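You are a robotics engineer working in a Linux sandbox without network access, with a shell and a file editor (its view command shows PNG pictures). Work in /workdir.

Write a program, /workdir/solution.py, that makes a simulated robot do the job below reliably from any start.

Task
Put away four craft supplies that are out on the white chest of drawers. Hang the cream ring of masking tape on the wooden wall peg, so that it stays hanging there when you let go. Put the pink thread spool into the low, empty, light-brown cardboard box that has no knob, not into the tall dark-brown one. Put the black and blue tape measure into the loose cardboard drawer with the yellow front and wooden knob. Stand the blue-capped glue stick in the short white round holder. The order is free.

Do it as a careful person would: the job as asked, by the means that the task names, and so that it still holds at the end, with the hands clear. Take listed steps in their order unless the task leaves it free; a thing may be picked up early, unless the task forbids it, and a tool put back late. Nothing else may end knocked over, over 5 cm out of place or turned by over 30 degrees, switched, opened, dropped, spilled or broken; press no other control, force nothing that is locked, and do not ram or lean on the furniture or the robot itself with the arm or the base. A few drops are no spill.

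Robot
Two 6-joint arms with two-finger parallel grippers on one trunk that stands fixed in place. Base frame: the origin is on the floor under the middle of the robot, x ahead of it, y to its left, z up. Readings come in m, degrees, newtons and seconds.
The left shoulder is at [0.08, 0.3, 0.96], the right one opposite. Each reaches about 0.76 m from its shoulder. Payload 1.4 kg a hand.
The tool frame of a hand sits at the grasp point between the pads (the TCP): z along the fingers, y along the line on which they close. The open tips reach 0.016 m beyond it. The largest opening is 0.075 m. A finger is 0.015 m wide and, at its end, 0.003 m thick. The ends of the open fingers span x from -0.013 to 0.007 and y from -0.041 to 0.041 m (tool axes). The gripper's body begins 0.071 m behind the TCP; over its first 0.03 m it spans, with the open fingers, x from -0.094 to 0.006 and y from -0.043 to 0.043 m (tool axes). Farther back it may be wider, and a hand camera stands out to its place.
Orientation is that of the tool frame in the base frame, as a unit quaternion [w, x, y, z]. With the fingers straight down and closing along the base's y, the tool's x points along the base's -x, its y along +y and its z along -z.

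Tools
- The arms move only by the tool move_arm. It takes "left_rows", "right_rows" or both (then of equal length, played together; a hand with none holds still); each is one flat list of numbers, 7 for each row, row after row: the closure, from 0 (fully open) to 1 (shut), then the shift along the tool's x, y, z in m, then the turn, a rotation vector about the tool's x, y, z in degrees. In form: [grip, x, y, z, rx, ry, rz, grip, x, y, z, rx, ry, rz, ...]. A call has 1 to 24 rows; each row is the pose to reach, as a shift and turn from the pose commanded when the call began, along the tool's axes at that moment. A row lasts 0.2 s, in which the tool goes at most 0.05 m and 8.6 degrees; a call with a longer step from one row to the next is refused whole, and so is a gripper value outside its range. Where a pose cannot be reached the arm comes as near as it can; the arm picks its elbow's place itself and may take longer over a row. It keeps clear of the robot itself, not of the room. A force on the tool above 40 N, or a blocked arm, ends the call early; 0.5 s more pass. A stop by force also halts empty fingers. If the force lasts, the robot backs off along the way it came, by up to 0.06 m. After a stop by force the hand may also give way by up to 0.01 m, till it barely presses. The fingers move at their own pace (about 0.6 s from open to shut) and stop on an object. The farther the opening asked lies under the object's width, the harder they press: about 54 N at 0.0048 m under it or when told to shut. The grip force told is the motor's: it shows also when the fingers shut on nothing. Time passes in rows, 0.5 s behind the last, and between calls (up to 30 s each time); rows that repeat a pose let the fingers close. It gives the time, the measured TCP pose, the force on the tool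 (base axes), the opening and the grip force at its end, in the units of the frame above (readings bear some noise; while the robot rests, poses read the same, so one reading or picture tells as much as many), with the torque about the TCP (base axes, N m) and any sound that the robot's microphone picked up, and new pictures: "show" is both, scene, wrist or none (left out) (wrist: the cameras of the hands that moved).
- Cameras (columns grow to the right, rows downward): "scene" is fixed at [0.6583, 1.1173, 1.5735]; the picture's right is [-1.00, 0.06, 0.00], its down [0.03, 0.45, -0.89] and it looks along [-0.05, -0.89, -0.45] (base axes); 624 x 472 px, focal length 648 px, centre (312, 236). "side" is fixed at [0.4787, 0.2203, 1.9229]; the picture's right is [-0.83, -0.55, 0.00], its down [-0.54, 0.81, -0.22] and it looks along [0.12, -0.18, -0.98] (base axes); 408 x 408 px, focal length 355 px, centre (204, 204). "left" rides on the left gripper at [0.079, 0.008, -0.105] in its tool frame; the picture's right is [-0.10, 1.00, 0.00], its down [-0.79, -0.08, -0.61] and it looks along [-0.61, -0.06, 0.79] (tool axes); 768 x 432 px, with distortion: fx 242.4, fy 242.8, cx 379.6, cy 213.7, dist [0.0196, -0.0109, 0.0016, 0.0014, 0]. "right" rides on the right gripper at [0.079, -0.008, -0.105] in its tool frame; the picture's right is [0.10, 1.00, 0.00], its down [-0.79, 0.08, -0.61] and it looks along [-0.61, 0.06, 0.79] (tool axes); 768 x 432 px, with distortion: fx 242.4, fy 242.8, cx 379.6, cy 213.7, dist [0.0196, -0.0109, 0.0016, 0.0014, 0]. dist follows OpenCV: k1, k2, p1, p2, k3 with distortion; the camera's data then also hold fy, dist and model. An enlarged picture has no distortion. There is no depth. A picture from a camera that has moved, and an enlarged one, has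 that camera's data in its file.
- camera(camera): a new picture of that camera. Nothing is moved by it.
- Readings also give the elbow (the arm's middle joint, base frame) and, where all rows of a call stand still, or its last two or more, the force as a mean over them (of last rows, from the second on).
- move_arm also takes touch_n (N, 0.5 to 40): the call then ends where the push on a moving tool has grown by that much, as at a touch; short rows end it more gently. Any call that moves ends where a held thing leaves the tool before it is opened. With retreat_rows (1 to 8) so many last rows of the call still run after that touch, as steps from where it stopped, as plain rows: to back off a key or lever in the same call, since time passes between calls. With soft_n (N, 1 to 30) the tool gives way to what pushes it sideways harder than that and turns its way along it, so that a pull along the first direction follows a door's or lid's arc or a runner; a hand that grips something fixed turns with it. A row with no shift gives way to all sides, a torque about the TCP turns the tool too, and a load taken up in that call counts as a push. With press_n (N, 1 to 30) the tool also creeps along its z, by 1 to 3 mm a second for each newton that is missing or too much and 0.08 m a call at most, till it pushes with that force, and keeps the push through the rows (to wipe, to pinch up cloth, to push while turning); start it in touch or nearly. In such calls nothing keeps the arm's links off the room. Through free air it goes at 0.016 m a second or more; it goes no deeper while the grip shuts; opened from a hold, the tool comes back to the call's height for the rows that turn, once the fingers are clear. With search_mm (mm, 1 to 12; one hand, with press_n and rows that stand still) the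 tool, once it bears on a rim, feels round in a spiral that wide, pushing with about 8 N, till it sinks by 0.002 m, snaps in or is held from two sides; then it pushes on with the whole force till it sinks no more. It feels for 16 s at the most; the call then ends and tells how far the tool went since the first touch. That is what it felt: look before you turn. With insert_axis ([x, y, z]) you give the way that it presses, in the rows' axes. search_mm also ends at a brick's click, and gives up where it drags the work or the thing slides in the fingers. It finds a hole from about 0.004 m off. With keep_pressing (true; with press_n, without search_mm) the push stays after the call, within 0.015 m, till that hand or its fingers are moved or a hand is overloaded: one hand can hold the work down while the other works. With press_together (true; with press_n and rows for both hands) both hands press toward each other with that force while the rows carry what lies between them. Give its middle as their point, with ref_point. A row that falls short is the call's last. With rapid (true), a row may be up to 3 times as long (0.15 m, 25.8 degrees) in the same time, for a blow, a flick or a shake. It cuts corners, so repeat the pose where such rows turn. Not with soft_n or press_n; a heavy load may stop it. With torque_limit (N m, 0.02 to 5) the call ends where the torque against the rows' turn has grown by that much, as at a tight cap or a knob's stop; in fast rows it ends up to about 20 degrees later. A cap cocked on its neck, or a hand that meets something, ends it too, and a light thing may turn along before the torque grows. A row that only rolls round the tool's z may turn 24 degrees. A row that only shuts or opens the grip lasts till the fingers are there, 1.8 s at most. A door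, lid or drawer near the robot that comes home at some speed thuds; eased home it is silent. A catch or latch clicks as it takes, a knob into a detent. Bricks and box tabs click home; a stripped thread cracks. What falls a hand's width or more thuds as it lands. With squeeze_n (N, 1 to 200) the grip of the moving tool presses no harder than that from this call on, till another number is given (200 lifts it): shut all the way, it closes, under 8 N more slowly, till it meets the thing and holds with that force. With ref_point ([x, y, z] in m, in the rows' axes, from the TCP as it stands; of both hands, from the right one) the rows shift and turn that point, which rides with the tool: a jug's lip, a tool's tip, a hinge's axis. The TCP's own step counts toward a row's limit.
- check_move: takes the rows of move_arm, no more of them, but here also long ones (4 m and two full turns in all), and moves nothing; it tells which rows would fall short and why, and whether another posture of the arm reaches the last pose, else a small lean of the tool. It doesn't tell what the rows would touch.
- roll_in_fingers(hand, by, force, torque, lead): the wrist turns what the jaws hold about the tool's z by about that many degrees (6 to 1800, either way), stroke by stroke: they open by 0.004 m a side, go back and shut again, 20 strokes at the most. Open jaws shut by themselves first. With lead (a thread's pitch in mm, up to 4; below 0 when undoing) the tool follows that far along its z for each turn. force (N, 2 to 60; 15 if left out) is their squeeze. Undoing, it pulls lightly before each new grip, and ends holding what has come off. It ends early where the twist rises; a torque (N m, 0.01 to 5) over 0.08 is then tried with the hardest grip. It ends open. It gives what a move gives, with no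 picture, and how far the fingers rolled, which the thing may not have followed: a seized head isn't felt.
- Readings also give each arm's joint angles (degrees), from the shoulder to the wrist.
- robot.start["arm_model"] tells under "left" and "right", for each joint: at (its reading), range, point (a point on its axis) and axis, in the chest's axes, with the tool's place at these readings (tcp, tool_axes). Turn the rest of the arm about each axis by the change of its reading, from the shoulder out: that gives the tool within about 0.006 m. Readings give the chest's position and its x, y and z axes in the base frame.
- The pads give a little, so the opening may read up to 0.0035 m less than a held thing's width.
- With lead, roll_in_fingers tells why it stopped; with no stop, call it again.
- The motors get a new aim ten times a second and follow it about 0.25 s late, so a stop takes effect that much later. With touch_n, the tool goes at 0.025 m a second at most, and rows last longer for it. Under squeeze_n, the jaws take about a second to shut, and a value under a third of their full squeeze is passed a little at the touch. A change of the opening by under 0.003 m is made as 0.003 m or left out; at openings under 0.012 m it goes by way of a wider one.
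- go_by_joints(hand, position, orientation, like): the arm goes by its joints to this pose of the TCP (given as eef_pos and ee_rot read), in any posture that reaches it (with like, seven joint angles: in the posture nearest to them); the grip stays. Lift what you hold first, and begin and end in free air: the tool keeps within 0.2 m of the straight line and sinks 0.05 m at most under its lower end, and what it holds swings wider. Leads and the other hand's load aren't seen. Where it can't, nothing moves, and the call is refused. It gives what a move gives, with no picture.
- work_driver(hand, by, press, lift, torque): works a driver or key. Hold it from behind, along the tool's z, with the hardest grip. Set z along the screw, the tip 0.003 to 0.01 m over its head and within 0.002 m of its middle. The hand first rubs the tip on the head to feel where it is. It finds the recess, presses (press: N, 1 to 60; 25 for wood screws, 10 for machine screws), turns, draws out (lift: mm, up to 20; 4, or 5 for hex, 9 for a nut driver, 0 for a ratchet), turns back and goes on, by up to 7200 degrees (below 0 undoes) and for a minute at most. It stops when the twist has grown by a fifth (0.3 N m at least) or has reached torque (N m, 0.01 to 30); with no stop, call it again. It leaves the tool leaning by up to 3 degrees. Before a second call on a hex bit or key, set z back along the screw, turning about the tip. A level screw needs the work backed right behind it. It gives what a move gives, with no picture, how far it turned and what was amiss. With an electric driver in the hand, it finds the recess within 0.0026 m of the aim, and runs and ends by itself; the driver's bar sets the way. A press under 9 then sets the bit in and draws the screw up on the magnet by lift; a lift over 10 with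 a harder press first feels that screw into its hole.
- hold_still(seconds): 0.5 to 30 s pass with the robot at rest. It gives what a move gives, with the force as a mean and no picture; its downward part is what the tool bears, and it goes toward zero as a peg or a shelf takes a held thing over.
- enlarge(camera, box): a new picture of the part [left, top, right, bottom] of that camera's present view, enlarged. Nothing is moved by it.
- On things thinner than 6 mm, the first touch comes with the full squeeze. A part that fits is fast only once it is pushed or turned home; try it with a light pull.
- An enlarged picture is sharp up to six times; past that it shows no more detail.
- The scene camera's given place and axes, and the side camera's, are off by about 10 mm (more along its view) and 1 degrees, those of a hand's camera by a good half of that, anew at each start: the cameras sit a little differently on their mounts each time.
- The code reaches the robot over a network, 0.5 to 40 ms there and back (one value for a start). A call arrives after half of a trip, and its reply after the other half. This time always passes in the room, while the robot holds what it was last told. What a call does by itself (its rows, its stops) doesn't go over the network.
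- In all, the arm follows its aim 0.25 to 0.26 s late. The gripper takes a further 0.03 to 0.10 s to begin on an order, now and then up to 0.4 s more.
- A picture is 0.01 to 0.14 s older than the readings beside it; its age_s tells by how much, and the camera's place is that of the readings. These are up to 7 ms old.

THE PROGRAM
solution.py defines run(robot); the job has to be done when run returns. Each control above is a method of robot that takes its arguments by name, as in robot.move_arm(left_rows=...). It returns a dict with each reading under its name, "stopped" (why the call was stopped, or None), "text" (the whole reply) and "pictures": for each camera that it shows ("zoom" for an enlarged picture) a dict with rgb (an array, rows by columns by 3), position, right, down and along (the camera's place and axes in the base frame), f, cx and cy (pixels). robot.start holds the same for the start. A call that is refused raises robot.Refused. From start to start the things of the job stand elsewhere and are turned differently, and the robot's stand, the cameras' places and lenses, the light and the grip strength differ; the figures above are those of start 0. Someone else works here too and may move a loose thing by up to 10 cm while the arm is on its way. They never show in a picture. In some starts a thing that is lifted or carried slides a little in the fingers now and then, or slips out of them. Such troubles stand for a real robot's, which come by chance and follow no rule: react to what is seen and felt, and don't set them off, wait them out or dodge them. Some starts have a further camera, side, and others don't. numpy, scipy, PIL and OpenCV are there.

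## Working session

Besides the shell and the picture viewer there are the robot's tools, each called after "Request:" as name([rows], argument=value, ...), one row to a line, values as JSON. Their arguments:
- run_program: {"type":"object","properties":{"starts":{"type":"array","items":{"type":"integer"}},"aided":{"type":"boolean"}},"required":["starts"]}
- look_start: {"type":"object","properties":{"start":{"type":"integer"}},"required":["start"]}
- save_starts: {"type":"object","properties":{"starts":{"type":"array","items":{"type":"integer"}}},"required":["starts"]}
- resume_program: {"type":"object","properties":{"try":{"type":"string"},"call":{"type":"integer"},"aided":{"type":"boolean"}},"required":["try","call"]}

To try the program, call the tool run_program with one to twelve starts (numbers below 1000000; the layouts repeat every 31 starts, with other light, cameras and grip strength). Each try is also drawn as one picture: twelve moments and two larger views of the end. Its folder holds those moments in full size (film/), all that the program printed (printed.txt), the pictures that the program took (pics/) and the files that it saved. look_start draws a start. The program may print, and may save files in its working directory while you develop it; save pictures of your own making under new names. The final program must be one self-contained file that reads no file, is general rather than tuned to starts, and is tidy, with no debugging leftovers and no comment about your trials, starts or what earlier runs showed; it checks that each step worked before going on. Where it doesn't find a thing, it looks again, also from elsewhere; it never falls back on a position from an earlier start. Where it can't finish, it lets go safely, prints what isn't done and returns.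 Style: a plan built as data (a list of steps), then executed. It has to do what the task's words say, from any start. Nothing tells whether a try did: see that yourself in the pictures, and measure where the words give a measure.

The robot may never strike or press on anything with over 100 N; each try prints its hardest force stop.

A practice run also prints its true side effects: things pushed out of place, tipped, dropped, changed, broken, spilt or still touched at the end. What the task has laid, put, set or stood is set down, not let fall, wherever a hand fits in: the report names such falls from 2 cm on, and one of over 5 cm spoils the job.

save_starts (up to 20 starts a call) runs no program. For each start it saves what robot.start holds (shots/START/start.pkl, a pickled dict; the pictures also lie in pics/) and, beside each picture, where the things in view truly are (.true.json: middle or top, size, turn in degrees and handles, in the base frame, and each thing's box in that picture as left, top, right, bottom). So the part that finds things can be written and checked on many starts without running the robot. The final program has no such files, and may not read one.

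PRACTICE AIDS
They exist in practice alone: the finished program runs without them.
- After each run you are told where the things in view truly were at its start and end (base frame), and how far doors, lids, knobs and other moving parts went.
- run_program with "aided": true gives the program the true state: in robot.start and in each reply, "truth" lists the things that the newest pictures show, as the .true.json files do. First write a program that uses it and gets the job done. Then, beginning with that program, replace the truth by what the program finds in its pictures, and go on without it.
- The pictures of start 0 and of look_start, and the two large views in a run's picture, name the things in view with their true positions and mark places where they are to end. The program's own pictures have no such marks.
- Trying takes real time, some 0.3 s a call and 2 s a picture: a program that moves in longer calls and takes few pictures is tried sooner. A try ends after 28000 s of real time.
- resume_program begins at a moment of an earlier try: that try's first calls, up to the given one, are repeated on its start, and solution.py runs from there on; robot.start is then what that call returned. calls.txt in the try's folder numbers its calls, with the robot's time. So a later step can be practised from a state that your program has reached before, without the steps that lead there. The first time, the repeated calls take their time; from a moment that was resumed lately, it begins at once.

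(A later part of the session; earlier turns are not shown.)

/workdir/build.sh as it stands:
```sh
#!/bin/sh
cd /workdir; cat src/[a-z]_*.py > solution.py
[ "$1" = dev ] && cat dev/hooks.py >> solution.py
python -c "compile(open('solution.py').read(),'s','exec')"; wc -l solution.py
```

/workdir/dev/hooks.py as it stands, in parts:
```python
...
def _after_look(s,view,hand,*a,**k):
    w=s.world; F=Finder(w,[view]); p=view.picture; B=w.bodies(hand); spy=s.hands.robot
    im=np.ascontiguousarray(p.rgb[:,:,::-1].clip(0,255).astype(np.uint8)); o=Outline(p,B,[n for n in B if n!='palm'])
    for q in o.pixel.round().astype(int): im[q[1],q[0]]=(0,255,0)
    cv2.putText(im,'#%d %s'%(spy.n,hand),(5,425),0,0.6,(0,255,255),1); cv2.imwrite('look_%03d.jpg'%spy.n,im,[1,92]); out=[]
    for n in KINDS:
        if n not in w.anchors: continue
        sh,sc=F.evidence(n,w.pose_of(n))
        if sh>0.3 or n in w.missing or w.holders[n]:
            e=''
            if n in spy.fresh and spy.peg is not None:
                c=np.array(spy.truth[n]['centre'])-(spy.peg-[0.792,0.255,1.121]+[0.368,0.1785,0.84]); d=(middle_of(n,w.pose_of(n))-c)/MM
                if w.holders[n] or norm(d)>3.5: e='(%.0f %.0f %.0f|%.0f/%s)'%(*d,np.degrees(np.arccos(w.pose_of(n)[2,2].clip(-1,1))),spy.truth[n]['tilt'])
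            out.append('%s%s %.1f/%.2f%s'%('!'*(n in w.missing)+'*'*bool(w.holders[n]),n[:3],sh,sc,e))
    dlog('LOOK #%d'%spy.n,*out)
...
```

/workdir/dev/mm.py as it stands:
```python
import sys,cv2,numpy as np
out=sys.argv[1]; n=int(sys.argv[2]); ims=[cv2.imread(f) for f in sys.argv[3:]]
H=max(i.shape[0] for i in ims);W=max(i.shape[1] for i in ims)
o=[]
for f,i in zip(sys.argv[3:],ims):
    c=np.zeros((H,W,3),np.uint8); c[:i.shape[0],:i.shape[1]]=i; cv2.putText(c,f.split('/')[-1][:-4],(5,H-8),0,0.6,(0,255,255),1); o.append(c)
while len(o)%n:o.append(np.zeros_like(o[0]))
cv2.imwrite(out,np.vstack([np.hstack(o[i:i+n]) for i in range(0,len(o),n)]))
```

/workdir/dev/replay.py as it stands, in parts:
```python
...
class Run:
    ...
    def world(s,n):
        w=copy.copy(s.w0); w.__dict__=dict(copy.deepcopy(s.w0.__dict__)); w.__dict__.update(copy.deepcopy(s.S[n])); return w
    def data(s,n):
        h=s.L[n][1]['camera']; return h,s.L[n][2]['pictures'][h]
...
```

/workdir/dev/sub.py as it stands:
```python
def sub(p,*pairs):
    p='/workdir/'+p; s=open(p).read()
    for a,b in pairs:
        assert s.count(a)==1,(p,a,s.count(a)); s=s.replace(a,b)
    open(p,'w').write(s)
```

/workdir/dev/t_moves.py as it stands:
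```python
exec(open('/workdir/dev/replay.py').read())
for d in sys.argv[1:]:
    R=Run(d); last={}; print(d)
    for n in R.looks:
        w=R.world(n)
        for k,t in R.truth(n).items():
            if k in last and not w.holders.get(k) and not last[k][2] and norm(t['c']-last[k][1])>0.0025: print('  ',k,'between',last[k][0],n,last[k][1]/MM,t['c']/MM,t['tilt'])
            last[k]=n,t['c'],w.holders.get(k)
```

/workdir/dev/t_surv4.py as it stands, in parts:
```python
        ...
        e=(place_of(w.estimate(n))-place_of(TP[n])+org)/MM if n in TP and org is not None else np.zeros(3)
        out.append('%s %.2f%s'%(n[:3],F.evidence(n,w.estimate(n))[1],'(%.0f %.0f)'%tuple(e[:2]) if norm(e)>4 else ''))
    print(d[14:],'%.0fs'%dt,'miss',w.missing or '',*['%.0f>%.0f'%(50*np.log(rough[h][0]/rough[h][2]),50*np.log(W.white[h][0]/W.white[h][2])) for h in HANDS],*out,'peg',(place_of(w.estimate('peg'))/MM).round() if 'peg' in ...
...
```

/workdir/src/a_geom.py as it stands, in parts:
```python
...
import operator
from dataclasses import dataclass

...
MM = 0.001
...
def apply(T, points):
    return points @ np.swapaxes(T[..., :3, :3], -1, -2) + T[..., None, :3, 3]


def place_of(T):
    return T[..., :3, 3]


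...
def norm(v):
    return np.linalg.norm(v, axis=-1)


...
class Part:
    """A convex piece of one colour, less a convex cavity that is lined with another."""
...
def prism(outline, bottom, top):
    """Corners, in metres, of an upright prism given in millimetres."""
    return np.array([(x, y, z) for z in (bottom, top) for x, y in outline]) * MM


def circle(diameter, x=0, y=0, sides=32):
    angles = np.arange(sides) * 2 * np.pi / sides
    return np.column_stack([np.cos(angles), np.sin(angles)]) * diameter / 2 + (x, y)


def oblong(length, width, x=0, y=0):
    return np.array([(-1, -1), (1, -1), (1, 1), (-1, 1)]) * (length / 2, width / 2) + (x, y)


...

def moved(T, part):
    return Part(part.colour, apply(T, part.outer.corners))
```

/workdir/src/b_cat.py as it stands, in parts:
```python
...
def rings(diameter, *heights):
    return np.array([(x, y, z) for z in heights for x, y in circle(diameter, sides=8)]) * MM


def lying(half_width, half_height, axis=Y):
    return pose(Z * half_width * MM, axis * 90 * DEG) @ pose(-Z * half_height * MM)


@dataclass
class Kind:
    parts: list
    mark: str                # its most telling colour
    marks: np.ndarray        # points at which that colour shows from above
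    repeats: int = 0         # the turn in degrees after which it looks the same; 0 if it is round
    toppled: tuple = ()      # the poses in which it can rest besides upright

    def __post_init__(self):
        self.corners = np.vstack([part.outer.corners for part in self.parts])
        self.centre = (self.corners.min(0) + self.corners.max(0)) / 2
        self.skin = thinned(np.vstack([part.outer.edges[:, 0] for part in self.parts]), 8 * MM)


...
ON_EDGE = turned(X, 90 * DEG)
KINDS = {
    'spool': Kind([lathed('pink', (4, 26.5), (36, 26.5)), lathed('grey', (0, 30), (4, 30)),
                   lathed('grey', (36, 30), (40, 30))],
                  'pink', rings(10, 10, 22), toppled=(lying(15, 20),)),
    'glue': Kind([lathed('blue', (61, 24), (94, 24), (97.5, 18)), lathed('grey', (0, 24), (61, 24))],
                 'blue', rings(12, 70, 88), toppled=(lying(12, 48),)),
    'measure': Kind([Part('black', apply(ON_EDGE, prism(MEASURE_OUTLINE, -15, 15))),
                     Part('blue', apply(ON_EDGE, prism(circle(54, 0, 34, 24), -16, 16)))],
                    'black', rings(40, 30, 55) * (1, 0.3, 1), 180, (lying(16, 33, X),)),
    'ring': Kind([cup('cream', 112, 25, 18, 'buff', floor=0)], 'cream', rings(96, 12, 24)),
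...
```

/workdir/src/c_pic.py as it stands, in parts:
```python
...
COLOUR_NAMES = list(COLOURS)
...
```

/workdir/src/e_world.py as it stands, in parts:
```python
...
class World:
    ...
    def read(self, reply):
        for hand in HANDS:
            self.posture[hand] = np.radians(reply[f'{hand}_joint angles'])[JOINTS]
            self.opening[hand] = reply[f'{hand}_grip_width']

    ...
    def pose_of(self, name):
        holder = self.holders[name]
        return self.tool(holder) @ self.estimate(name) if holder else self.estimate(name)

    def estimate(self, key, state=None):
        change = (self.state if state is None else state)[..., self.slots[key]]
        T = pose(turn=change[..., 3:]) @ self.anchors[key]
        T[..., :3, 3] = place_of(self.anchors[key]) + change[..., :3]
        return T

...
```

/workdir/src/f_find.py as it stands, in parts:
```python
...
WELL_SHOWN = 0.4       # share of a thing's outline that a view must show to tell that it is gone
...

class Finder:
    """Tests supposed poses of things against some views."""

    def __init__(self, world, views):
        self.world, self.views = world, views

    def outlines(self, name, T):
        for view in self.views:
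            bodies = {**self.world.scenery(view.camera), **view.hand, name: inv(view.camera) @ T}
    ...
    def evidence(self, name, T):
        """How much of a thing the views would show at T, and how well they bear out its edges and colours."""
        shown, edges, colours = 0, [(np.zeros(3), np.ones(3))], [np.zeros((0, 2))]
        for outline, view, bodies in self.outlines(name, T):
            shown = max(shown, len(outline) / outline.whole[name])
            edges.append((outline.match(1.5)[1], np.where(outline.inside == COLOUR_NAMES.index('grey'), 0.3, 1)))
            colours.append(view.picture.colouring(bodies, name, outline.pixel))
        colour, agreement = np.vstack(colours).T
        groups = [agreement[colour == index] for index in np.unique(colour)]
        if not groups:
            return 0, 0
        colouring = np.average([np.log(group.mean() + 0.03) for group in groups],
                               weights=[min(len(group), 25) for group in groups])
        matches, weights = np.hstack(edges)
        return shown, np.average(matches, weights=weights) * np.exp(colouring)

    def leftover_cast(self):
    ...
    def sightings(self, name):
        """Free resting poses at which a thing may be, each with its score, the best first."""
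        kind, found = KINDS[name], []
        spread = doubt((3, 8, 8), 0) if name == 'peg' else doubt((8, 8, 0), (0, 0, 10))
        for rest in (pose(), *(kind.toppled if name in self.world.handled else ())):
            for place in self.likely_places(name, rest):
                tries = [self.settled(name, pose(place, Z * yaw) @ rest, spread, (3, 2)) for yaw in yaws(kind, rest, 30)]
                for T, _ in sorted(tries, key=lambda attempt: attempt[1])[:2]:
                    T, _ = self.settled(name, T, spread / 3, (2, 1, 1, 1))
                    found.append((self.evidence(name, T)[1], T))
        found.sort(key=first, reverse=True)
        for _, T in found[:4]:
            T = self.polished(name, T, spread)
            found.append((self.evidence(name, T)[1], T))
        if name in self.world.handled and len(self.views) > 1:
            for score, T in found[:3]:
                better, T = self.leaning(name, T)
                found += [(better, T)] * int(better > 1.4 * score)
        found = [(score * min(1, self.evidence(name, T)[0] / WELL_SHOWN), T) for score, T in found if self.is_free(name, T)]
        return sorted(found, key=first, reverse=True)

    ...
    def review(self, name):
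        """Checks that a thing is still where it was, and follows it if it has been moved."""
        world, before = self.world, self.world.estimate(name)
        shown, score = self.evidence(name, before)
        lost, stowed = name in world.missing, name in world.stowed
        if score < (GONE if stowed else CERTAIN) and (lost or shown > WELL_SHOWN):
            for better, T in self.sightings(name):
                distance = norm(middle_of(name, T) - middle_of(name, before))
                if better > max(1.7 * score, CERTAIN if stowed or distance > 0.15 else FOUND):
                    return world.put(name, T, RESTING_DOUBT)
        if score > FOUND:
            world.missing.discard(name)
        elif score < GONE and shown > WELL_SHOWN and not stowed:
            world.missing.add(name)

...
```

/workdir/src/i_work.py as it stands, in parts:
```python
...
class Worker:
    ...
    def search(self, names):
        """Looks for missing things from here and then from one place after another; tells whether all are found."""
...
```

View /workdir/view/a.png

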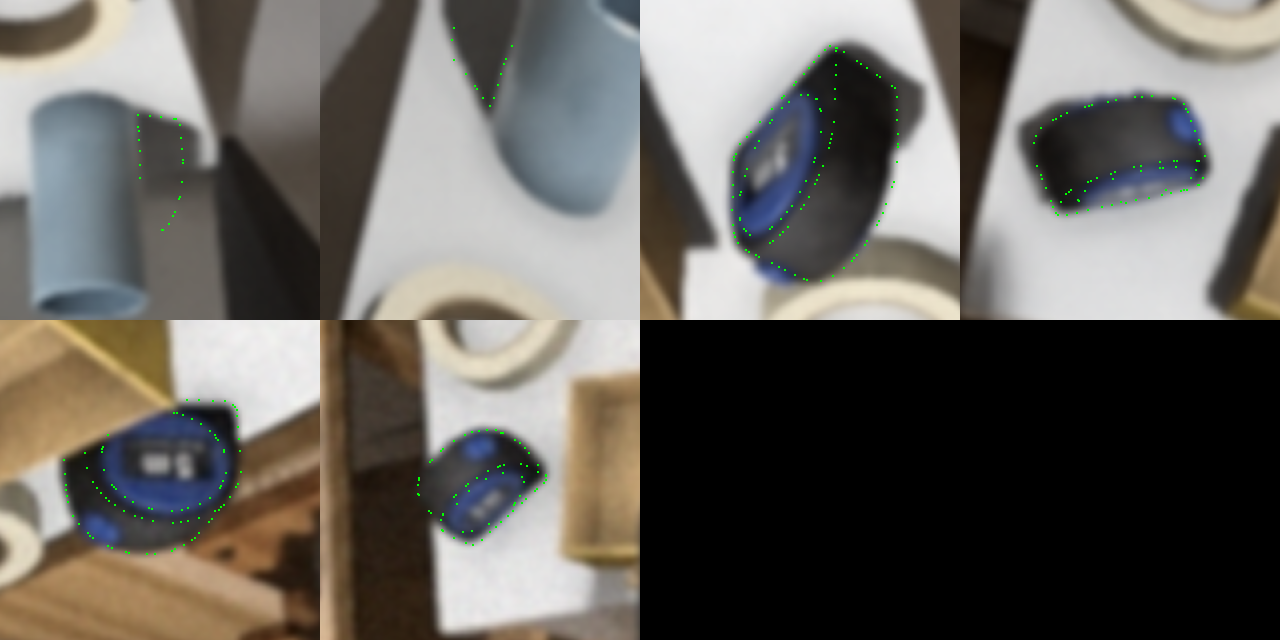

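```bash
cd /workdir && export OMP_NUM_THREADS=1 OPENBLAS_NUM_THREADS=1; python - <<'EOF'
exec(open('/workdir/dev/sub.py').read())
sub('src/a_geom.py',('''def moved(T, part):''','''def edgeless(part):
    """A part that shows by its colour alone."""
    part.outer.edges = part.outer.edges[:0]
    return part


def moved(T, part):'''))
sub('src/b_cat.py',
('''    toppled: tuple = ()      # the poses in which it can rest besides upright
''','''    toppled: tuple = ()      # the poses in which it can rest besides upright
    proof: str = None        # the colour that must show too, where a shadow could pass for the first
'''),
('''                     Part('blue', apply(ON_EDGE, prism(circle(54, 0, 34, 24), -16, 16)))],
                    'black', rings(40, 30, 55) * (1, 0.3, 1), 180, (lying(16, 33, X),)),''',
'''                     Part('blue', apply(ON_EDGE, prism(circle(54, 0, 34, 24), -16, 16))),
                     edgeless(Part('black', apply(ON_EDGE, prism(oblong(34, 24, 0, 34), -16.3, 16.3))))],
                    'black', rings(40, 30, 55) * (1, 0.3, 1), 180, (lying(16, 33, X),), 'blue'),'''))
s=open('/workdir/src/f_find.py').read()
import re
s=re.sub(r'(self\.evidence\((?:[^()]|\([^()]*\))*\))\[1\]',r'\1.score',s)
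open('/workdir/src/f_find.py','w').write(s)
sub('src/f_find.py',
('''class Finder:''','''@dataclass
class Evidence:
    shown: float = 0       # the share of the thing's outline that the best view would show
    score: float = 0       # how well the views bear out its edges and colours
    weight: float = 0      # how much the score counts for in a search


class Finder:'''),
('''        """How much of a thing the views would show at T, and how well they bear out its edges and colours."""
''','''        """What the views say to a thing being at T."""
'''),
('''            return 0, 0
''','''            return Evidence()
'''),
('''        return shown, np.average(matches, weights=weights) * np.exp(colouring)
''','''        proven = COLOUR_NAMES.index(KINDS[name].proof or KINDS[name].mark) in colour
        return Evidence(shown, np.average(matches, weights=weights) * np.exp(colouring),
                        min(1, shown / WELL_SHOWN) * (1 if proven else 0.4))
'''),
('''score * min(1, self.evidence(name, T)[0] / WELL_SHOWN), T)''','''score * self.evidence(name, T).weight, T)'''),
('''        shown, score = self.evidence(name, before)
''','''        shown, score, _ = astuple(self.evidence(name, before))
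'''))
sub('src/a_geom.py',('from dataclasses import dataclass','from dataclasses import astuple, dataclass'))
sub('dev/hooks.py',('sh,sc=F.evidence(n,w.pose_of(n))','sh,sc,_=astuple(F.evidence(n,w.pose_of(n)))'))
sub('dev/t_surv3.py',('F.evidence(n,w.estimate(n))[1]','F.evidence(n,w.estimate(n)).score'))
EOF
grep -n 'evidence' src/f_find.py | cut -c1-140
cat dev/t_surv3.py > dev/t_surv4.py; cat >> dev/t_surv4.py <<'EOF'
    out=[]
    for VV in (V,V[:1],V[1:2],V[2:3],V[3:]):
        for n in ['measure']:
            T0=w.estimate(n); S=Finder(w,VV).sightings(n); e=[norm(place_of(T)-place_of(T0)) for s,T in S]
            out.append('%s %.2f/%.2f'%(n[:3],max([s for (s,T),d in zip(S,e) if d<0.012],default=0),max([s for (s,T),d in zip(S,e) if d>0.025],default=0)))
    print('    ',*out,flush=True)
EOF
dev/par.sh dev/t_surv4.py s $(ls runs | grep -E '^00[89]') | cut -c1-170
```

```text
48:    def evidence(self, name, T):
120:            tries.append((self.evidence(name, near).score, near))
135:                    found.append((self.evidence(name, T).score, T))
139:            found.append((self.evidence(name, T).score, T))
144:        found = [(score * self.evidence(name, T).weight, T) for score, T in found if self.is_free(name, T)]
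171:        shown, score, _ = astuple(self.evidence(name, before))
186:        score = self.evidence(name, world.pose_of(name)).score
193:        score = self.evidence(name, self.world.estimate(name)).score
008_start2 20s miss  -1>-1 -2>-1 spo 0.19 glu 0.42 mea 0.28 rin 0.51 tum 0.43 hol 0.39 tal 0.39 dra 0.35 box 0.39 sta 0.31 peg 0.34 peg [473.  76. 274.]
     mea 0.29/0.05 mea 0.30/0.01 mea 0.12/0.14 mea 0.31/0.09 mea 0.22/0.09
008_start32 22s miss  -2>-2 -3>-2 spo 0.26 glu 0.46 mea 0.19 rin 0.50 tum 0.39 hol 0.37 tal 0.28 dra 0.38 box 0.40 sta 0.31 peg 0.37 peg [471.  76. 277.]
     mea 0.20/0.03 mea 0.27/0.06 mea 0.10/0.07 mea 0.18/0.11 mea 0.14/0.07
008_start39 22s miss  -4>-6 -6>-6 spo 0.19 glu 0.41 mea 0.26 rin 0.48 tum 0.34 hol 0.32 tal 0.23 dra 0.30 box 0.38 sta 0.29 peg 0.40 peg [477.  80. 272.]
     mea 0.27/0.02 mea 0.26/0.02 mea 0.09/0.12 mea 0.33/0.06 mea 0.20/0.05
008_start5 21s miss  -3>-4 -6>-6 spo 0.19 glu 0.44 mea 0.28 rin 0.52 tum 0.43 hol 0.40 tal 0.34 dra 0.36 box 0.41 sta 0.32 peg 0.37 peg [472.  75. 275.]
     mea 0.27/0.03 mea 0.23/0.04 mea 0.12/0.09 mea 0.24/0.08 mea 0.21/0.04
009_start40 23s miss  -7>-10 -7>-11 spo 0.25 glu 0.43 mea 0.19 rin 0.41 tum 0.32 hol 0.33 tal 0.28 dra 0.32 box 0.35 sta 0.25 peg 0.39 peg [475.  77. 273.]
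     mea 0.20/0.02 mea 0.20/0.02 mea 0.09/0.05 mea 0.12/0.03 mea 0.18/0.00
009_start62 21s miss  -5>-6 -7>-7 spo 0.28 glu 0.42 mea 0.26 rin 0.44 tum 0.41 hol 0.34 tal 0.36 dra 0.34 box 0.43 sta 0.30 peg 0.38 peg [475.  78. 274.]
     mea 0.27/0.03 mea 0.17/0.04 mea 0.17/0.06 mea 0.27/0.06 mea 0.23/0.04
009_start70 22s miss  -3>-4 -1>-0 spo 0.18 glu 0.42 mea 0.25 rin 0.47 tum 0.35 hol 0.30 tal 0.26 dra 0.30 box 0.37 sta 0.29 peg 0.38 peg [475.  77. 275.]
     mea 0.26/0.03 mea 0.29/0.01 mea 0.11/0.09 mea 0.30/0.06 mea 0.18/0.06
008_start31 22s miss  -6>-8 -7>-8 spo 0.23(4 -2) glu 0.42 mea 0.22 rin 0.41 tum 0.38 hol 0.33 tal 0.32 dra 0.32 box 0.35 sta 0.28 peg 0.34 peg [480.  81. 272.]
     mea 0.22/0.03 mea 0.11/0.01 mea 0.16/0.07 mea 0.21/0.05 mea 0.19/0.05
008_start34 23s miss  -2>-2 -3>-4 spo 0.21 glu 0.40 mea 0.22 rin 0.49 tum 0.45 hol 0.38 tal 0.31 dra 0.33 box 0.37 sta 0.29 peg 0.33 peg [477.  78. 274.]
     mea 0.22/0.04 mea 0.28/0.03 mea 0.16/0.09 mea 0.19/0.10 mea 0.15/0.05
008_start4 22s miss  -1>-3 -6>-7 spo 0.22 glu 0.40 mea 0.26 rin 0.47 tum 0.33 hol 0.35 tal 0.32 dra 0.35 box 0.40 sta 0.31 peg 0.35 peg [477.  80. 271.]
     mea 0.26/0.02 mea 0.23/0.02 mea 0.09/0.07 mea 0.34/0.04 mea 0.21/0.03
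008_start53 21s miss  -2>-3 -2>-2 spo 0.22 glu 0.49 mea 0.25 rin 0.44 tum 0.38 hol 0.32 tal 0.28 dra 0.34 box 0.35 sta 0.28 peg 0.34 peg [479.  80. 272.]
     mea 0.25/0.03 mea 0.21/0.01 mea 0.10/0.11 mea 0.27/0.09 mea 0.24/0.04
009_start41 21s miss  -3>-3 -2>-2 spo 0.19 glu 0.42 mea 0.27 rin 0.49 tum 0.39 hol 0.33 tal 0.34 dra 0.33 box 0.37 sta 0.28 peg 0.34 peg [475.  78. 274.]
     mea 0.28/0.03 mea 0.24/0.04 mea 0.11/0.09 mea 0.29/0.08 mea 0.21/0.04
009_start65 22s miss  -4>-4 -5>-5 spo 0.20 glu 0.47 mea 0.26 rin 0.53 tum 0.44 hol 0.40 tal 0.34 dra 0.36 box 0.39 sta 0.32 peg 0.29 peg [480.  80. 271.]
     mea 0.27/0.03 mea 0.34/0.05 mea 0.22/0.07 mea 0.08/0.08 mea 0.16/0.05
009_start84 22s miss  -5>-6 -5>-6 spo 0.32 glu 0.50 mea 0.26 rin 0.52 tum 0.43 hol 0.38 tal 0.34 dra 0.33 box 0.40 sta 0.31 peg 0.29 peg [477.  78. 272.]
     mea 0.27/0.03 mea 0.22/0.05 mea 0.11/0.05 mea 0.37/0.08 mea 0.23/0.03
```

```bash
cd /workdir && ./build.sh dev && rm -f runs/00[345]*/log.pkl; df -h . | tail -1
```

```text
1761 solution.py
/dev/vda        252G  3.9G   78G   5% /
```

Request:
run_program(starts=[62,65,70,84,40,41,94], aided=true)

```text
start 62: the program ran to its end; ended at 350 s after 175 calls; force stops 0; side effects: none; picture: runs/010_start62/film.png
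truly, at the start (base frame, m): masking tape middle [0.63, 0.16, 0.852], turned -90.0 degrees; wall peg top [0.842, 0.305, 1.121], turned -90.0 degrees; thread spool middle [0.57, -0.02, 0.86], turned -90.0 degrees; brown cardboard box middle [0.67, -0.12, 0.865], turned -90.0 degrees; tape measure middle [0.49, 0.179, 0.873], turned 0.0 degrees; unfitted cardboard drawer middle [0.492, 0.07, 0.867], turned -90.0 degrees; glue stick middle [0.47, -0.07, 0.888], turned -90.0 degrees; short cardboard holder top [0.53, -0.16, 0.843], turned -90.0 degrees; index card middle [0.5, -0.28, 0.84], turned -88.0 degrees; sticky label middle [0.5, -0.41, 0.841], turned -90.0 degrees; label backing card middle [0.5, -0.41, 0.84], turned -90.0 degrees; short cardboard holder middle [0.53, -0.16, 0.887], turned -90.0 degrees; pencil middle [0.27, 0.418, 0.764], turned -4.0 degrees; rubber stamp middle [0.63, -0.27, 0.879], turned -90.0 degrees; pencilled card middle [0.3, 0.505, 0.761], turned -4.0 degrees; press platen middle [0.56, 0.51, 0.848], slid to 0.0 (shut 0.0, open 0.056)
truly, at the end (base frame, m): masking tape middle [0.836, 0.305, 1.083], turned -84.0 degrees; wall peg top [0.842, 0.305, 1.121], turned -90.0 degrees; thread spool middle [0.679, -0.121, 0.864], turned -137.0 degrees; brown cardboard box middle [0.67, -0.12, 0.865], turned -90.0 degrees; tape measure middle [0.506, 0.07, 0.877], turned -1.0 degrees; unfitted cardboard drawer middle [0.492, 0.07, 0.867], turned -90.0 degrees; glue stick middle [0.531, -0.154, 0.892], turned -91.0 degrees; short cardboard holder top [0.53, -0.16, 0.843], turned -90.0 degrees; index card middle [0.5, -0.28, 0.84], turned -88.0 degrees; pencil middle [0.27, 0.418, 0.764], turned -4.0 degrees; sticky label middle [0.5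, -0.41, 0.841], turned -90.0 degrees; label backing card middle [0.5, -0.41, 0.84], turned -90.0 degrees; short cardboard holder middle [0.53, -0.16, 0.887], turned -90.0 degrees; press screw handle middle [0.56, 0.489, 0.998], turned to 0.0 degrees (shut 0.0, open 2520.0); pencilled card middle [0.3, 0.505, 0.761], turned -4.0 degrees; eraser middle [0.195, 0.515, 0.766], turned -80.0 degrees
truly, parts that move: press platen slides from 0 (shut) to 56 (open) mm: 0 at the start, 0 to 0 on the way, 0 at the end; press screw handle turns from 0 (shut) to 2520 (open) degrees: 0 at the start, 0 to 0 on the way, 0 at the end; red cardboard drawer slides from 0 (shut) to 82 (open) mm: 0 at the start, 0 to 0 on the way, 0 at the end; brown cardboard drawer slides from 0 (shut) to 82 (open) mm: 0 at the start, 0 to 0 on the way, 0 at the end; top left craft chest drawer slides from 0 (shut) to 373 (open) mm: 0 at the start, 0 to 0 on the way, 0 at the end; second left craft chest drawer slides from 0 (shut) to 373 (open) mm: 0 at the start, 0 to 0 on the way, 0 at the end
Setback: the peg is not where it was.
Done: put the tape measure into the drawer.
Done: stand the glue stick in the holder.
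Done: put the thread spool into the box.
Done: hang the masking tape on the peg.

start 65: the program ran to its end; ended at 310 s after 159 calls; force stops 0; side effects: none; picture: runs/010_start65/film.png
truly, at the start (base frame, m): masking tape middle [0.58, 0.11, 0.852], turned -90.0 degrees; wall peg top [0.792, 0.255, 1.121], turned -90.0 degrees; thread spool middle [0.663, -0.061, 0.86], turned -121.0 degrees; brown cardboard box middle [0.571, -0.054, 0.865], turned 94.0 degrees; tape measure middle [0.453, 0.127, 0.873], turned -59.0 degrees; unfitted cardboard drawer middle [0.431, 0.02, 0.867], turned -99.0 degrees; glue stick middle [0.399, -0.212, 0.888], turned -74.0 degrees; short cardboard holder top [0.48, -0.21, 0.843], turned -90.0 degrees; index card middle [0.45, -0.33, 0.84], turned -88.0 degrees; press platen middle [0.51, 0.46, 0.848], slid to 0.0 (shut 0.0, open 0.056); short cardboard holder middle [0.48, -0.21, 0.887], turned -90.0 degrees; press screw handle middle [0.51, 0.439, 0.998], turned to 0.0 degrees (shut 0.0, open 2520.0); sticky label middle [0.45, -0.46, 0.841], turned -90.0 degrees; label backing card middle [0.45, -0.46, 0.84], turned -90.0 degrees; pencil middle [0.22, 0.368, 0.764], turned -4.0 degrees; pencilled card middle [0.25, 0.455, 0.761], turned -4.0 degrees
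truly, at the end (base frame, m): masking tape middle [0.798, 0.256, 1.082], turned -94.0 degrees; wall peg top [0.792, 0.255, 1.121], turned -90.0 degrees; thread spool middle [0.585, -0.055, 0.864], turned -144.0 degrees; brown cardboard box middle [0.571, -0.054, 0.865], turned 94.0 degrees; tape measure middle [0.442, 0.017, 0.877], turned -14.0 degrees; unfitted cardboard drawer middle [0.431, 0.02, 0.867], turned -99.0 degrees; glue stick middle [0.488, -0.209, 0.892], turned -74.0 degrees; short cardboard holder top [0.48, -0.21, 0.843], turned -90.0 degrees; press screw handle middle [0.51, 0.439, 0.998], turned to 0.0 degrees (shut 0.0, open 2520.0); index card middle [0.45, -0.33, 0.84], turned -88.0 degrees; short cardboard holder middle [0.48, -0.21, 0.887], turned -90.0 degrees; pencil middle [0.22, 0.368, 0.764], turned -4.0 degrees; sticky label middle [0.45, -0.46, 0.841], turned -90.0 degrees; label backing card middle [0.45, -0.46, 0.84], turned -90.0 degrees; pencilled card middle [0.25, 0.455, 0.761], turned -4.0 degrees; press platen middle [0.51, 0.46, 0.848], slid to 0.0 (shut 0.0, open 0.056)
truly, parts that move: press platen slides from 0 (shut) to 56 (open) mm: 0 at the start, 0 to 0 on the way, 0 at the end; press screw handle turns from 0 (shut) to 2520 (open) degrees: 0 at the start, 0 to 0 on the way, 0 at the end; red cardboard drawer slides from 0 (shut) to 82 (open) mm: 0 at the start, 0 to 0 on the way, 0 at the end; brown cardboard drawer slides from 0 (shut) to 82 (open) mm: 0 at the start, 0 to 0 on the way, 0 at the end; top left craft chest drawer slides from 0 (shut) to 373 (open) mm: 0 at the start, 0 to 0 on the way, 0 at the end; second left craft chest drawer slides from 0 (shut) to 373 (open) mm: 0 at the start, 0 to 0 on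 the way, 0 at the end
Done: put the tape measure into the drawer.
Done: stand the glue stick in the holder.
Done: put the thread spool into the box.
Done: hang the masking tape on the peg.

start 70: the program ran to its end; ended at 288 s after 147 calls; force stops 0; side effects: none; picture: runs/010_start70/film.png
truly, at the start (base frame, m): masking tape middle [0.53, 0.16, 0.852], turned -90.0 degrees; wall peg top [0.742, 0.305, 1.121], turned -90.0 degrees; thread spool middle [0.47, -0.02, 0.86], turned -90.0 degrees; brown cardboard box middle [0.57, -0.12, 0.865], turned -90.0 degrees; tape measure middle [0.39, 0.179, 0.873], turned 0.0 degrees; unfitted cardboard drawer middle [0.392, 0.07, 0.867], turned -90.0 degrees; glue stick middle [0.37, -0.07, 0.888], turned -90.0 degrees; short cardboard holder top [0.43, -0.16, 0.843], turned -90.0 degrees; index card middle [0.4, -0.28, 0.84], turned -88.0 degrees; sticky label middle [0.4, -0.41, 0.841], turned -90.0 degrees; label backing card middle [0.4, -0.41, 0.84], turned -90.0 degrees; rubber stamp middle [0.53, -0.27, 0.879], turned -90.0 degrees; short cardboard holder middle [0.43, -0.16, 0.887], turned -90.0 degrees; ink pad middle [0.58, -0.39, 0.848], turned -90.0 degrees; press platen middle [0.46, 0.51, 0.848], slid to 0.0 (shut 0.0, open 0.056); press screw handle middle [0.46, 0.489, 0.998], turned to 0.0 degrees (shut 0.0, open 2520.0)
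truly, at the end (base frame, m): masking tape middle [0.75, 0.305, 1.081], turned -79.0 degrees; wall peg top [0.742, 0.305, 1.121], turned -90.0 degrees; thread spool middle [0.576, -0.122, 0.864], turned -115.0 degrees; brown cardboard box middle [0.57, -0.12, 0.865], turned -90.0 degrees; tape measure middle [0.403, 0.07, 0.877], turned 0.0 degrees; unfitted cardboard drawer middle [0.392, 0.07, 0.867], turned -90.0 degrees; glue stick middle [0.432, -0.158, 0.892], turned -88.0 degrees; short cardboard holder top [0.43, -0.16, 0.843], turned -90.0 degrees; index card middle [0.4, -0.28, 0.84], turned -88.0 degrees; press screw handle middle [0.46, 0.489, 0.998], turned to 0.0 degrees (shut 0.0, open 2520.0); short cardboard holder middle [0.43, -0.16, 0.887], turned -90.0 degrees; sticky label middle [0.4, -0.41, 0.841], turned -90.0 degrees; label backing card middle [0.4, -0.41, 0.84], turned -90.0 degrees; rubber stamp middle [0.53, -0.27, 0.879], turned -90.0 degrees; cardboard offcut middle [0.399, -0.518, 0.846], turned -88.0 degrees; pencil middle [0.17, 0.418, 0.764], turned -4.0 degrees
truly, parts that move: press platen slides from 0 (shut) to 56 (open) mm: 0 at the start, 0 to 0 on the way, 0 at the end; press screw handle turns from 0 (shut) to 2520 (open) degrees: 0 at the start, 0 to 0 on the way, 0 at the end; top right craft chest drawer slides from 0 (shut) to 373 (open) mm: 0 at the start, 0 to 0 on the way, 0 at the end; top left craft chest drawer slides from 0 (shut) to 373 (open) mm: 0 at the start, 0 to 0 on the way, 0 at the end; second left craft chest drawer slides from 0 (shut) to 373 (open) mm: 0 at the start, 0 to 0 on the way, 0 at the end
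Done: put the tape measure into the drawer.
Done: stand the glue stick in the holder.
Done: put the thread spool into the box.
Done: hang the masking tape on the peg.

start 84: the program ran to its end; ended at 306 s after 155 calls; force stops 0; side effects: none; picture: runs/010_start84/film.png
truly, at the start (base frame, m): masking tape middle [0.575, 0.083, 0.852], turned 14.0 degrees; wall peg top [0.792, 0.255, 1.121], turned -90.0 degrees; thread spool middle [0.555, -0.09, 0.86], turned -172.0 degrees; brown cardboard box middle [0.64, -0.215, 0.865], turned -100.0 degrees; tape measure middle [0.423, 0.104, 0.873], turned 2.0 degrees; unfitted cardboard drawer middle [0.446, 0.011, 0.867], turned -179.0 degrees; glue stick middle [0.5, -0.088, 0.888], turned 61.0 degrees; short cardboard holder top [0.48, -0.21, 0.843], turned -90.0 degrees; index card middle [0.45, -0.33, 0.84], turned -88.0 degrees; press platen middle [0.51, 0.46, 0.848], slid to 0.0 (shut 0.0, open 0.056); short cardboard holder middle [0.48, -0.21, 0.887], turned -90.0 degrees; press screw handle middle [0.51, 0.439, 0.998], turned to 0.0 degrees (shut 0.0, open 2520.0); sticky label middle [0.45, -0.46, 0.841], turned -90.0 degrees; label backing card middle [0.45, -0.46, 0.84], turned -90.0 degrees; pencil middle [0.22, 0.368, 0.764], turned -4.0 degrees; pencilled card middle [0.25, 0.455, 0.761], turned -4.0 degrees
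truly, at the end (base frame, m): masking tape middle [0.778, 0.255, 1.084], turned 101.0 degrees; wall peg top [0.792, 0.255, 1.121], turned -90.0 degrees; thread spool middle [0.645, -0.215, 0.864], turned -170.0 degrees; brown cardboard box middle [0.636, -0.214, 0.865], turned -98.0 degrees; tape measure middle [0.451, 0.01, 0.877], turned 86.0 degrees; unfitted cardboard drawer middle [0.446, 0.011, 0.867], turned -179.0 degrees; glue stick middle [0.489, -0.208, 0.892], turned 61.0 degrees; short cardboard holder top [0.48, -0.21, 0.843], turned -90.0 degrees; press screw handle middle [0.51, 0.439, 0.998], turned to 0.0 degrees (shut 0.0, open 2520.0); index card middle [0.45, -0.33, 0.84], turned -88.0 degrees; short cardboard holder middle [0.48, -0.21, 0.887], turned -90.0 degrees; pencil middle [0.22, 0.368, 0.764], turned -4.0 degrees; sticky label middle [0.45, -0.46, 0.841], turned -90.0 degrees; label backing card middle [0.45, -0.46, 0.84], turned -90.0 degrees; pencilled card middle [0.25, 0.455, 0.761], turned -4.0 degrees; press platen middle [0.51, 0.46, 0.848], slid to 0.0 (shut 0.0, open 0.056)
truly, parts that move: press platen slides from 0 (shut) to 56 (open) mm: 0 at the start, 0 to 0 on the way, 0 at the end; press screw handle turns from 0 (shut) to 2520 (open) degrees: 0 at the start, 0 to 0 on the way, 0 at the end; red cardboard drawer slides from 0 (shut) to 82 (open) mm: 0 at the start, 0 to 0 on the way, 0 at the end; brown cardboard drawer slides from 0 (shut) to 82 (open) mm: 0 at the start, 0 to 0 on the way, 0 at the end; top left craft chest drawer slides from 0 (shut) to 373 (open) mm: 0 at the start, 0 to 0 on the way, 0 at the end
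Done: put the tape measure into the drawer.
Done: stand the glue stick in the holder.
Done: put the thread spool into the box.
Done: hang the masking tape on the peg.

start 40: the program ran to its end; ended at 331 s after 171 calls; force stops 0; side effects: none; picture: runs/010_start40/film.png
truly, at the start (base frame, m): masking tape middle [0.58, 0.11, 0.852], turned -90.0 degrees; wall peg top [0.792, 0.255, 1.121], turned -90.0 degrees; thread spool middle [0.52, -0.07, 0.86], turned -90.0 degrees; brown cardboard box middle [0.62, -0.17, 0.865], turned -90.0 degrees; tape measure middle [0.44, 0.129, 0.873], turned 0.0 degrees; unfitted cardboard drawer middle [0.442, 0.02, 0.867], turned -90.0 degrees; glue stick middle [0.42, -0.12, 0.888], turned -90.0 degrees; short cardboard holder top [0.48, -0.21, 0.843], turned -90.0 degrees; index card middle [0.45, -0.33, 0.84], turned -88.0 degrees; short cardboard holder middle [0.48, -0.21, 0.887], turned -90.0 degrees; press platen middle [0.51, 0.46, 0.848], slid to 0.0 (shut 0.0, open 0.056); press screw handle middle [0.51, 0.439, 0.998], turned to 0.0 degrees (shut 0.0, open 2520.0); sticky label middle [0.45, -0.46, 0.841], turned -90.0 degrees; label backing card middle [0.45, -0.46, 0.84], turned -90.0 degrees; pencil middle [0.22, 0.368, 0.764], turned -4.0 degrees; pencilled card middle [0.25, 0.455, 0.761], turned -4.0 degrees
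truly, at the end (base frame, m): masking tape middle [0.802, 0.256, 1.081], turned -86.0 degrees; wall peg top [0.792, 0.255, 1.121], turned -90.0 degrees; thread spool middle [0.631, -0.181, 0.864], turned -117.0 degrees; brown cardboard box middle [0.619, -0.171, 0.865], turned -91.0 degrees; tape measure middle [0.455, 0.02, 0.877], turned 1.0 degrees; unfitted cardboard drawer middle [0.442, 0.02, 0.867], turned -90.0 degrees; glue stick middle [0.484, -0.211, 0.892], turned -82.0 degrees; short cardboard holder top [0.48, -0.21, 0.843], turned -90.0 degrees; press screw handle middle [0.51, 0.439, 0.998], turned to 0.0 degrees (shut 0.0, open 2520.0); index card middle [0.45, -0.33, 0.84], turned -88.0 degrees; short cardboard holder middle [0.48, -0.21, 0.887], turned -90.0 degrees; pencil middle [0.22, 0.368, 0.764], turned -4.0 degrees; sticky label middle [0.45, -0.46, 0.841], turned -90.0 degrees; label backing card middle [0.45, -0.46, 0.84], turned -90.0 degrees; pencilled card middle [0.25, 0.455, 0.761], turned -4.0 degrees; press platen middle [0.51, 0.46, 0.848], slid to 0.0 (shut 0.0, open 0.056)
truly, parts that move: press platen slides from 0 (shut) to 56 (open) mm: 0 at the start, 0 to 0 on the way, 0 at the end; press screw handle turns from 0 (shut) to 2520 (open) degrees: 0 at the start, 0 to 0 on the way, 0 at the end; red cardboard drawer slides from 0 (shut) to 82 (open) mm: 0 at the start, 0 to 0 on the way, 0 at the end; brown cardboard drawer slides from 0 (shut) to 82 (open) mm: 0 at the start, 0 to 0 on the way, 0 at the end; top left craft chest drawer slides from 0 (shut) to 373 (open) mm: 0 at the start, 0 to 0 on the way, 0 at the end; second left craft chest drawer slides from 0 (shut) to 373 (open) mm: 0 at the start, 0 to 0 on the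 way, 0 at the end
Setback: the peg is not where it was.
Setback: the ring has left the fingers.
Done: put the tape measure into the drawer.
Done: stand the glue stick in the holder.
Done: put the thread spool into the box.
Done: hang the masking tape on the peg.

start 41: the program ran to its end; ended at 286 s after 142 calls; force stops 0; side effects: none; picture: runs/010_start41/film.png
truly, at the start (base frame, m): masking tape middle [0.58, 0.11, 0.852], turned -90.0 degrees; wall peg top [0.792, 0.255, 1.121], turned -90.0 degrees; thread spool middle [0.52, -0.07, 0.86], turned -90.0 degrees; brown cardboard box middle [0.62, -0.17, 0.865], turned -90.0 degrees; tape measure middle [0.44, 0.129, 0.873], turned 0.0 degrees; unfitted cardboard drawer middle [0.442, 0.02, 0.867], turned -90.0 degrees; glue stick middle [0.42, -0.12, 0.888], turned -90.0 degrees; short cardboard holder top [0.48, -0.21, 0.843], turned -90.0 degrees; index card middle [0.45, -0.33, 0.84], turned -88.0 degrees; short cardboard holder middle [0.48, -0.21, 0.887], turned -90.0 degrees; press platen middle [0.51, 0.46, 0.848], slid to 0.0 (shut 0.0, open 0.056); press screw handle middle [0.51, 0.439, 0.998], turned to 0.0 degrees (shut 0.0, open 2520.0); sticky label middle [0.45, -0.46, 0.841], turned -90.0 degrees; label backing card middle [0.45, -0.46, 0.84], turned -90.0 degrees; pencil middle [0.22, 0.368, 0.764], turned -4.0 degrees; pencilled card middle [0.25, 0.455, 0.761], turned -4.0 degrees
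truly, at the end (base frame, m): masking tape middle [0.8, 0.254, 1.081], turned -85.0 degrees; wall peg top [0.792, 0.255, 1.121], turned -90.0 degrees; thread spool middle [0.63, -0.176, 0.864], turned -118.0 degrees; brown cardboard box middle [0.62, -0.17, 0.865], turned -90.0 degrees; tape measure middle [0.453, 0.019, 0.877], turned 0.0 degrees; unfitted cardboard drawer middle [0.442, 0.02, 0.867], turned -90.0 degrees; glue stick middle [0.48, -0.209, 0.892], turned -90.0 degrees; short cardboard holder top [0.48, -0.21, 0.843], turned -90.0 degrees; press screw handle middle [0.51, 0.439, 0.998], turned to 0.0 degrees (shut 0.0, open 2520.0); index card middle [0.45, -0.33, 0.84], turned -88.0 degrees; short cardboard holder middle [0.48, -0.21, 0.887], turned -90.0 degrees; sticky label middle [0.45, -0.46, 0.841], turned -90.0 degrees; pencil middle [0.22, 0.368, 0.764], turned -4.0 degrees; label backing card middle [0.45, -0.46, 0.84], turned -90.0 degrees; pencilled card middle [0.25, 0.455, 0.761], turned -4.0 degrees; rubber stamp middle [0.58, -0.32, 0.879], turned -90.0 degrees
truly, parts that move: press platen slides from 0 (shut) to 56 (open) mm: 0 at the start, 0 to 0 on the way, 0 at the end; press screw handle turns from 0 (shut) to 2520 (open) degrees: 0 at the start, 0 to 0 on the way, 0 at the end; brown cardboard drawer slides from 0 (shut) to 82 (open) mm: 0 at the start, 0 to 0 on the way, 0 at the end; top left craft chest drawer slides from 0 (shut) to 373 (open) mm: 0 at the start, 0 to 0 on the way, 0 at the end; second left craft chest drawer slides from 0 (shut) to 373 (open) mm: 0 at the start, 0 to 0 on the way, 0 at the end
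Done: put the tape measure into the drawer.
Done: stand the glue stick in the holder.
Done: put the thread spool into the box.
Done: hang the masking tape on the peg.

start 94: the program ran to its end; ended at 404 s after 179 calls; force stops 0; side effects: none; picture: runs/010_start94/film.png
truly, at the start (base frame, m): masking tape middle [0.53, 0.21, 0.852], turned -90.0 degrees; wall peg top [0.742, 0.355, 1.121], turned -90.0 degrees; thread spool middle [0.582, -0.058, 0.86], turned 112.0 degrees; brown cardboard box middle [0.621, -0.155, 0.865], turned -104.0 degrees; tape measure middle [0.407, 0.227, 0.873], turned -145.0 degrees; unfitted cardboard drawer middle [0.38, 0.108, 0.867], turned 101.0 degrees; glue stick middle [0.446, 0.026, 0.888], turned 78.0 degrees; short cardboard holder top [0.43, -0.11, 0.843], turned -90.0 degrees; sticky label middle [0.4, -0.36, 0.841], turned -90.0 degrees; label backing card middle [0.4, -0.36, 0.84], turned -90.0 degrees; index card middle [0.4, -0.23, 0.84], turned -88.0 degrees; rubber stamp middle [0.53, -0.22, 0.879], turned -90.0 degrees; cardboard offcut middle [0.399, -0.468, 0.846], turned -88.0 degrees; ink pad middle [0.58, -0.34, 0.848], turned -90.0 degrees; short cardboard holder middle [0.43, -0.11, 0.887], turned -90.0 degrees; top right craft chest drawer middle [0.493, -0.389, 0.716], slid to 0.0 (shut 0.0, open 0.373)
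truly, at the end (base frame, m): masking tape middle [0.746, 0.354, 1.082], turned -102.0 degrees; wall peg top [0.742, 0.355, 1.121], turned -90.0 degrees; thread spool middle [0.634, -0.156, 0.864], turned 120.0 degrees; brown cardboard box middle [0.621, -0.155, 0.865], turned -104.0 degrees; tape measure middle [0.374, 0.106, 0.877], turned -170.0 degrees; unfitted cardboard drawer middle [0.38, 0.107, 0.867], turned 101.0 degrees; glue stick middle [0.433, -0.112, 0.892], turned 167.0 degrees; short cardboard holder top [0.43, -0.11, 0.843], turned -90.0 degrees; sticky label middle [0.4, -0.36, 0.841], turned -90.0 degrees; label backing card middle [0.4, -0.36, 0.84], turned -90.0 degrees; index card middle [0.4, -0.23, 0.84], turned -88.0 degrees; cardboard offcut middle [0.399, -0.468, 0.846], turned -88.0 degrees; short cardboard holder middle [0.43, -0.11, 0.887], turned -90.0 degrees; press screw handle middle [0.46, 0.539, 0.998], turned to 0.0 degrees (shut 0.0, open 2520.0); cardboard offcut middle [0.441, -0.47, 0.846], turned -93.0 degrees; rubber stamp middle [0.53, -0.22, 0.879], turned -90.0 degrees
truly, parts that move: top right craft chest drawer slides from 0 (shut) to 373 (open) mm: 0 at the start, 0 to 0 on the way, 0 at the end; press screw handle turns from 0 (shut) to 2520 (open) degrees: 0 at the start, 0 to 0 on the way, 0 at the end; press platen slides from 0 (shut) to 56 (open) mm: 0 at the start, 0 to 0 on the way, 0 at the end; top left craft chest drawer slides from 0 (shut) to 373 (open) mm: 0 at the start, 0 to 0 on the way, 0 at the end
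Setback: the glue has left the fingers.
Setback: the peg is not where it was.
Setback: the peg is not where it was.
Done: put the tape measure into the drawer.
Done: stand the glue stick in the holder.
Done: put the thread spool into the box.
Done: hang the masking tape on the peg.
```

```bash
cd /workdir && export OMP_NUM_THREADS=1 OPENBLAS_NUM_THREADS=1; cat > dev/t_stat.py <<'EOF'
# per run: touch stops, setbacks, lowest scores, held errors
import re,sys,collections
for d in sys.argv[1:]:
    T=open('/workdir/runs/'+d+'/dev.txt').read(); low=collections.defaultdict(lambda:(9,0)); held=(0,''); off=0
    for l in T.split('\n'):
        m=re.search(r'LOOK #(\d+)',l)
        if m:
            for f,n,sh,sc,e in re.findall(r'([!*]*)([a-z]{3}) ([\d.]+)/([\d.]+)(\([^)]*\))?',l):
                if float(sh)>0.4: low[f+n]=min(low[f+n],(float(sc),int(m[1])))
                if e and '*' in f: held=max(held,(sum(float(x)**2 for x in e[1:].split('|')[0].split())**.5,n+'#'+m[1]+e))
    print(d[4:],'stops',T.count('stopped in'),'held',held[1],'low:',*['%s %.2f#%d'%(k,*v) for k,v in sorted(low.items()) if v[0]<0.13])
EOF
python dev/t_stat.py $(ls runs | grep ^010); cat > dev/t_pegtrack.py <<'EOF'
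exec(open('/workdir/dev/replay.py').read())
for d in sys.argv[1:]:
    R=Run(d); last=None; out=[]
    for n in R.looks:
        w=R.world(-n); p=place_of(w.estimate('peg'))/MM
        if last is None or norm(p-last)>3: out.append('#%d%s %s'%(n,R.data(n)[0][0],p.round())); last=p
    print(d,*out)
EOF
python dev/t_pegtrack.py $(ls runs | grep ^010); python dev/t_moves.py 010_start84 010_start40
```

```text
start40 stops 1 held rin#155(9 -1 0|90/89) low: glu 0.11#83 hol 0.09#171 tum 0.10#103
start41 stops 0 held glu#67(-0 -3 1|2/3) low: hol 0.10#142 mea 0.08#112
start62 stops 0 held mea#36(-4 -0 2|1/1) low: !box 0.05#167 !hol 0.06#158 !rin 0.04#153 glu 0.00#167 hol 0.09#156 mea 0.11#174 rin 0.04#152 spo 0.01#168 sta 0.11#158
start65 stops 0 held mea#42(-2 -1 1|1/1) low:
start70 stops 0 held mea#41(-2 -1 2|1/1) low: glu 0.11#75 rin 0.08#146
start84 stops 0 held glu#68(3 1 -2|2/3) low: glu 0.09#81 rin 0.12#152
start94 stops 1 held mea#36(1 -69 -2|2/1) low:
010_start40 #20l [477.  77. 271.] #34l [469.  71. 276.] #155l [472.  74. 276.]
010_start41 #20l [474.  77. 275.] #37l [471.  76. 276.]
010_start62 #20l [478.  80. 272.] #38l [471.  75. 276.]
010_start65 #20l [479.  79. 272.] #35l [472.  75. 275.]
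010_start70 #20l [473.  75. 276.] #77r [470.  75. 276.]
010_start84 #20r [471.  75. 274.] #53r [468.  74. 275.]
010_start94 #19l [484.   8. 231.] #108r [479.  40. 275.] #160l [475.  29. 275.]
010_start84
   box between 107 114 [ 272.  -393.5   25. ] [ 268.  -392.5   25. ] 0
010_start40
   ring between 132 137 [212.  -68.5  12. ] [205.  -57.5  12. ] 0
```

```bash
cd /workdir && grep -E 'LOOK|BEAR|put ' runs/010_start94/dev.txt | cut -c1-210 | sed -n '1,14p'; python dev/mm.py view/a.png 2 runs/010_start94/look_019.jpg runs/010_start94/look_108.jpg runs/010_start94/look_160.jpg runs/010_start94/look_179.jpg
```

```text
[ 34]    put holder [ 116.1 -425.8   47.5] tilt 0 ()
[ 34]    put box [ 310.3 -467.2   25. ] tilt 0 ()
[ 39]    put peg [444.6   8.  224.4] tilt 0 ()
[ 39]    put glue [ 122.3 -307.    48.8] tilt 0 ()
[ 39]    put drawer [  65.4 -235.1   27.5] tilt 0 ()
[ 39] LOOK #19 glu 0.7/0.50(-6 -54 1|0/0) hol 0.8/0.26(-4 -54 1|1/0) dra 0.7/0.24(3 -65 0|0/0) box 0.7/0.15(-7 -43 0|0/0) peg 0.4/0.42
[ 42]    put ring [ 201.3 -136.4   12.5] tilt 0 ()
[ 42]    put stamp [ 204.7 -541.    40. ] tilt 0 ()
[ 42]    put spool [ 253.3 -388.9   20. ] tilt 0 ()
[ 42] LOOK #21 spo 0.6/0.23(-11 -52 -0|0/0) glu 0.4/0.36(-2 -56 1|0/0) rin 0.9/0.29(-11 -68 0|0/0) hol 0.8/0.21(-3 -54 1|1/0) dra 0.7/0.33(1 -64 0|0/0) box 0.9/0.16(-7 -43 0|0/0) sta 0.7/0.27
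[ 43]    put measure [  84.5 -119.6   33.3] tilt 0 ()
[ 43]    put tumbler [ 349.5 -142.5   65. ] tilt 0 ()
[ 43]    put tall box [ 380.8 -376.5   54. ] tilt 0 ()
[ 43] BEARINGS missing set() [array([ 95.9,  98.4, 105.8], dtype=float32), array([ 95.9,  97.7, 106.5], dtype=float32)] spool[ 253.3 -388.9    0. ] glue[ 125.9 -308.2    0. ] measure[  84.5 -119.6    0. ] ring[
```

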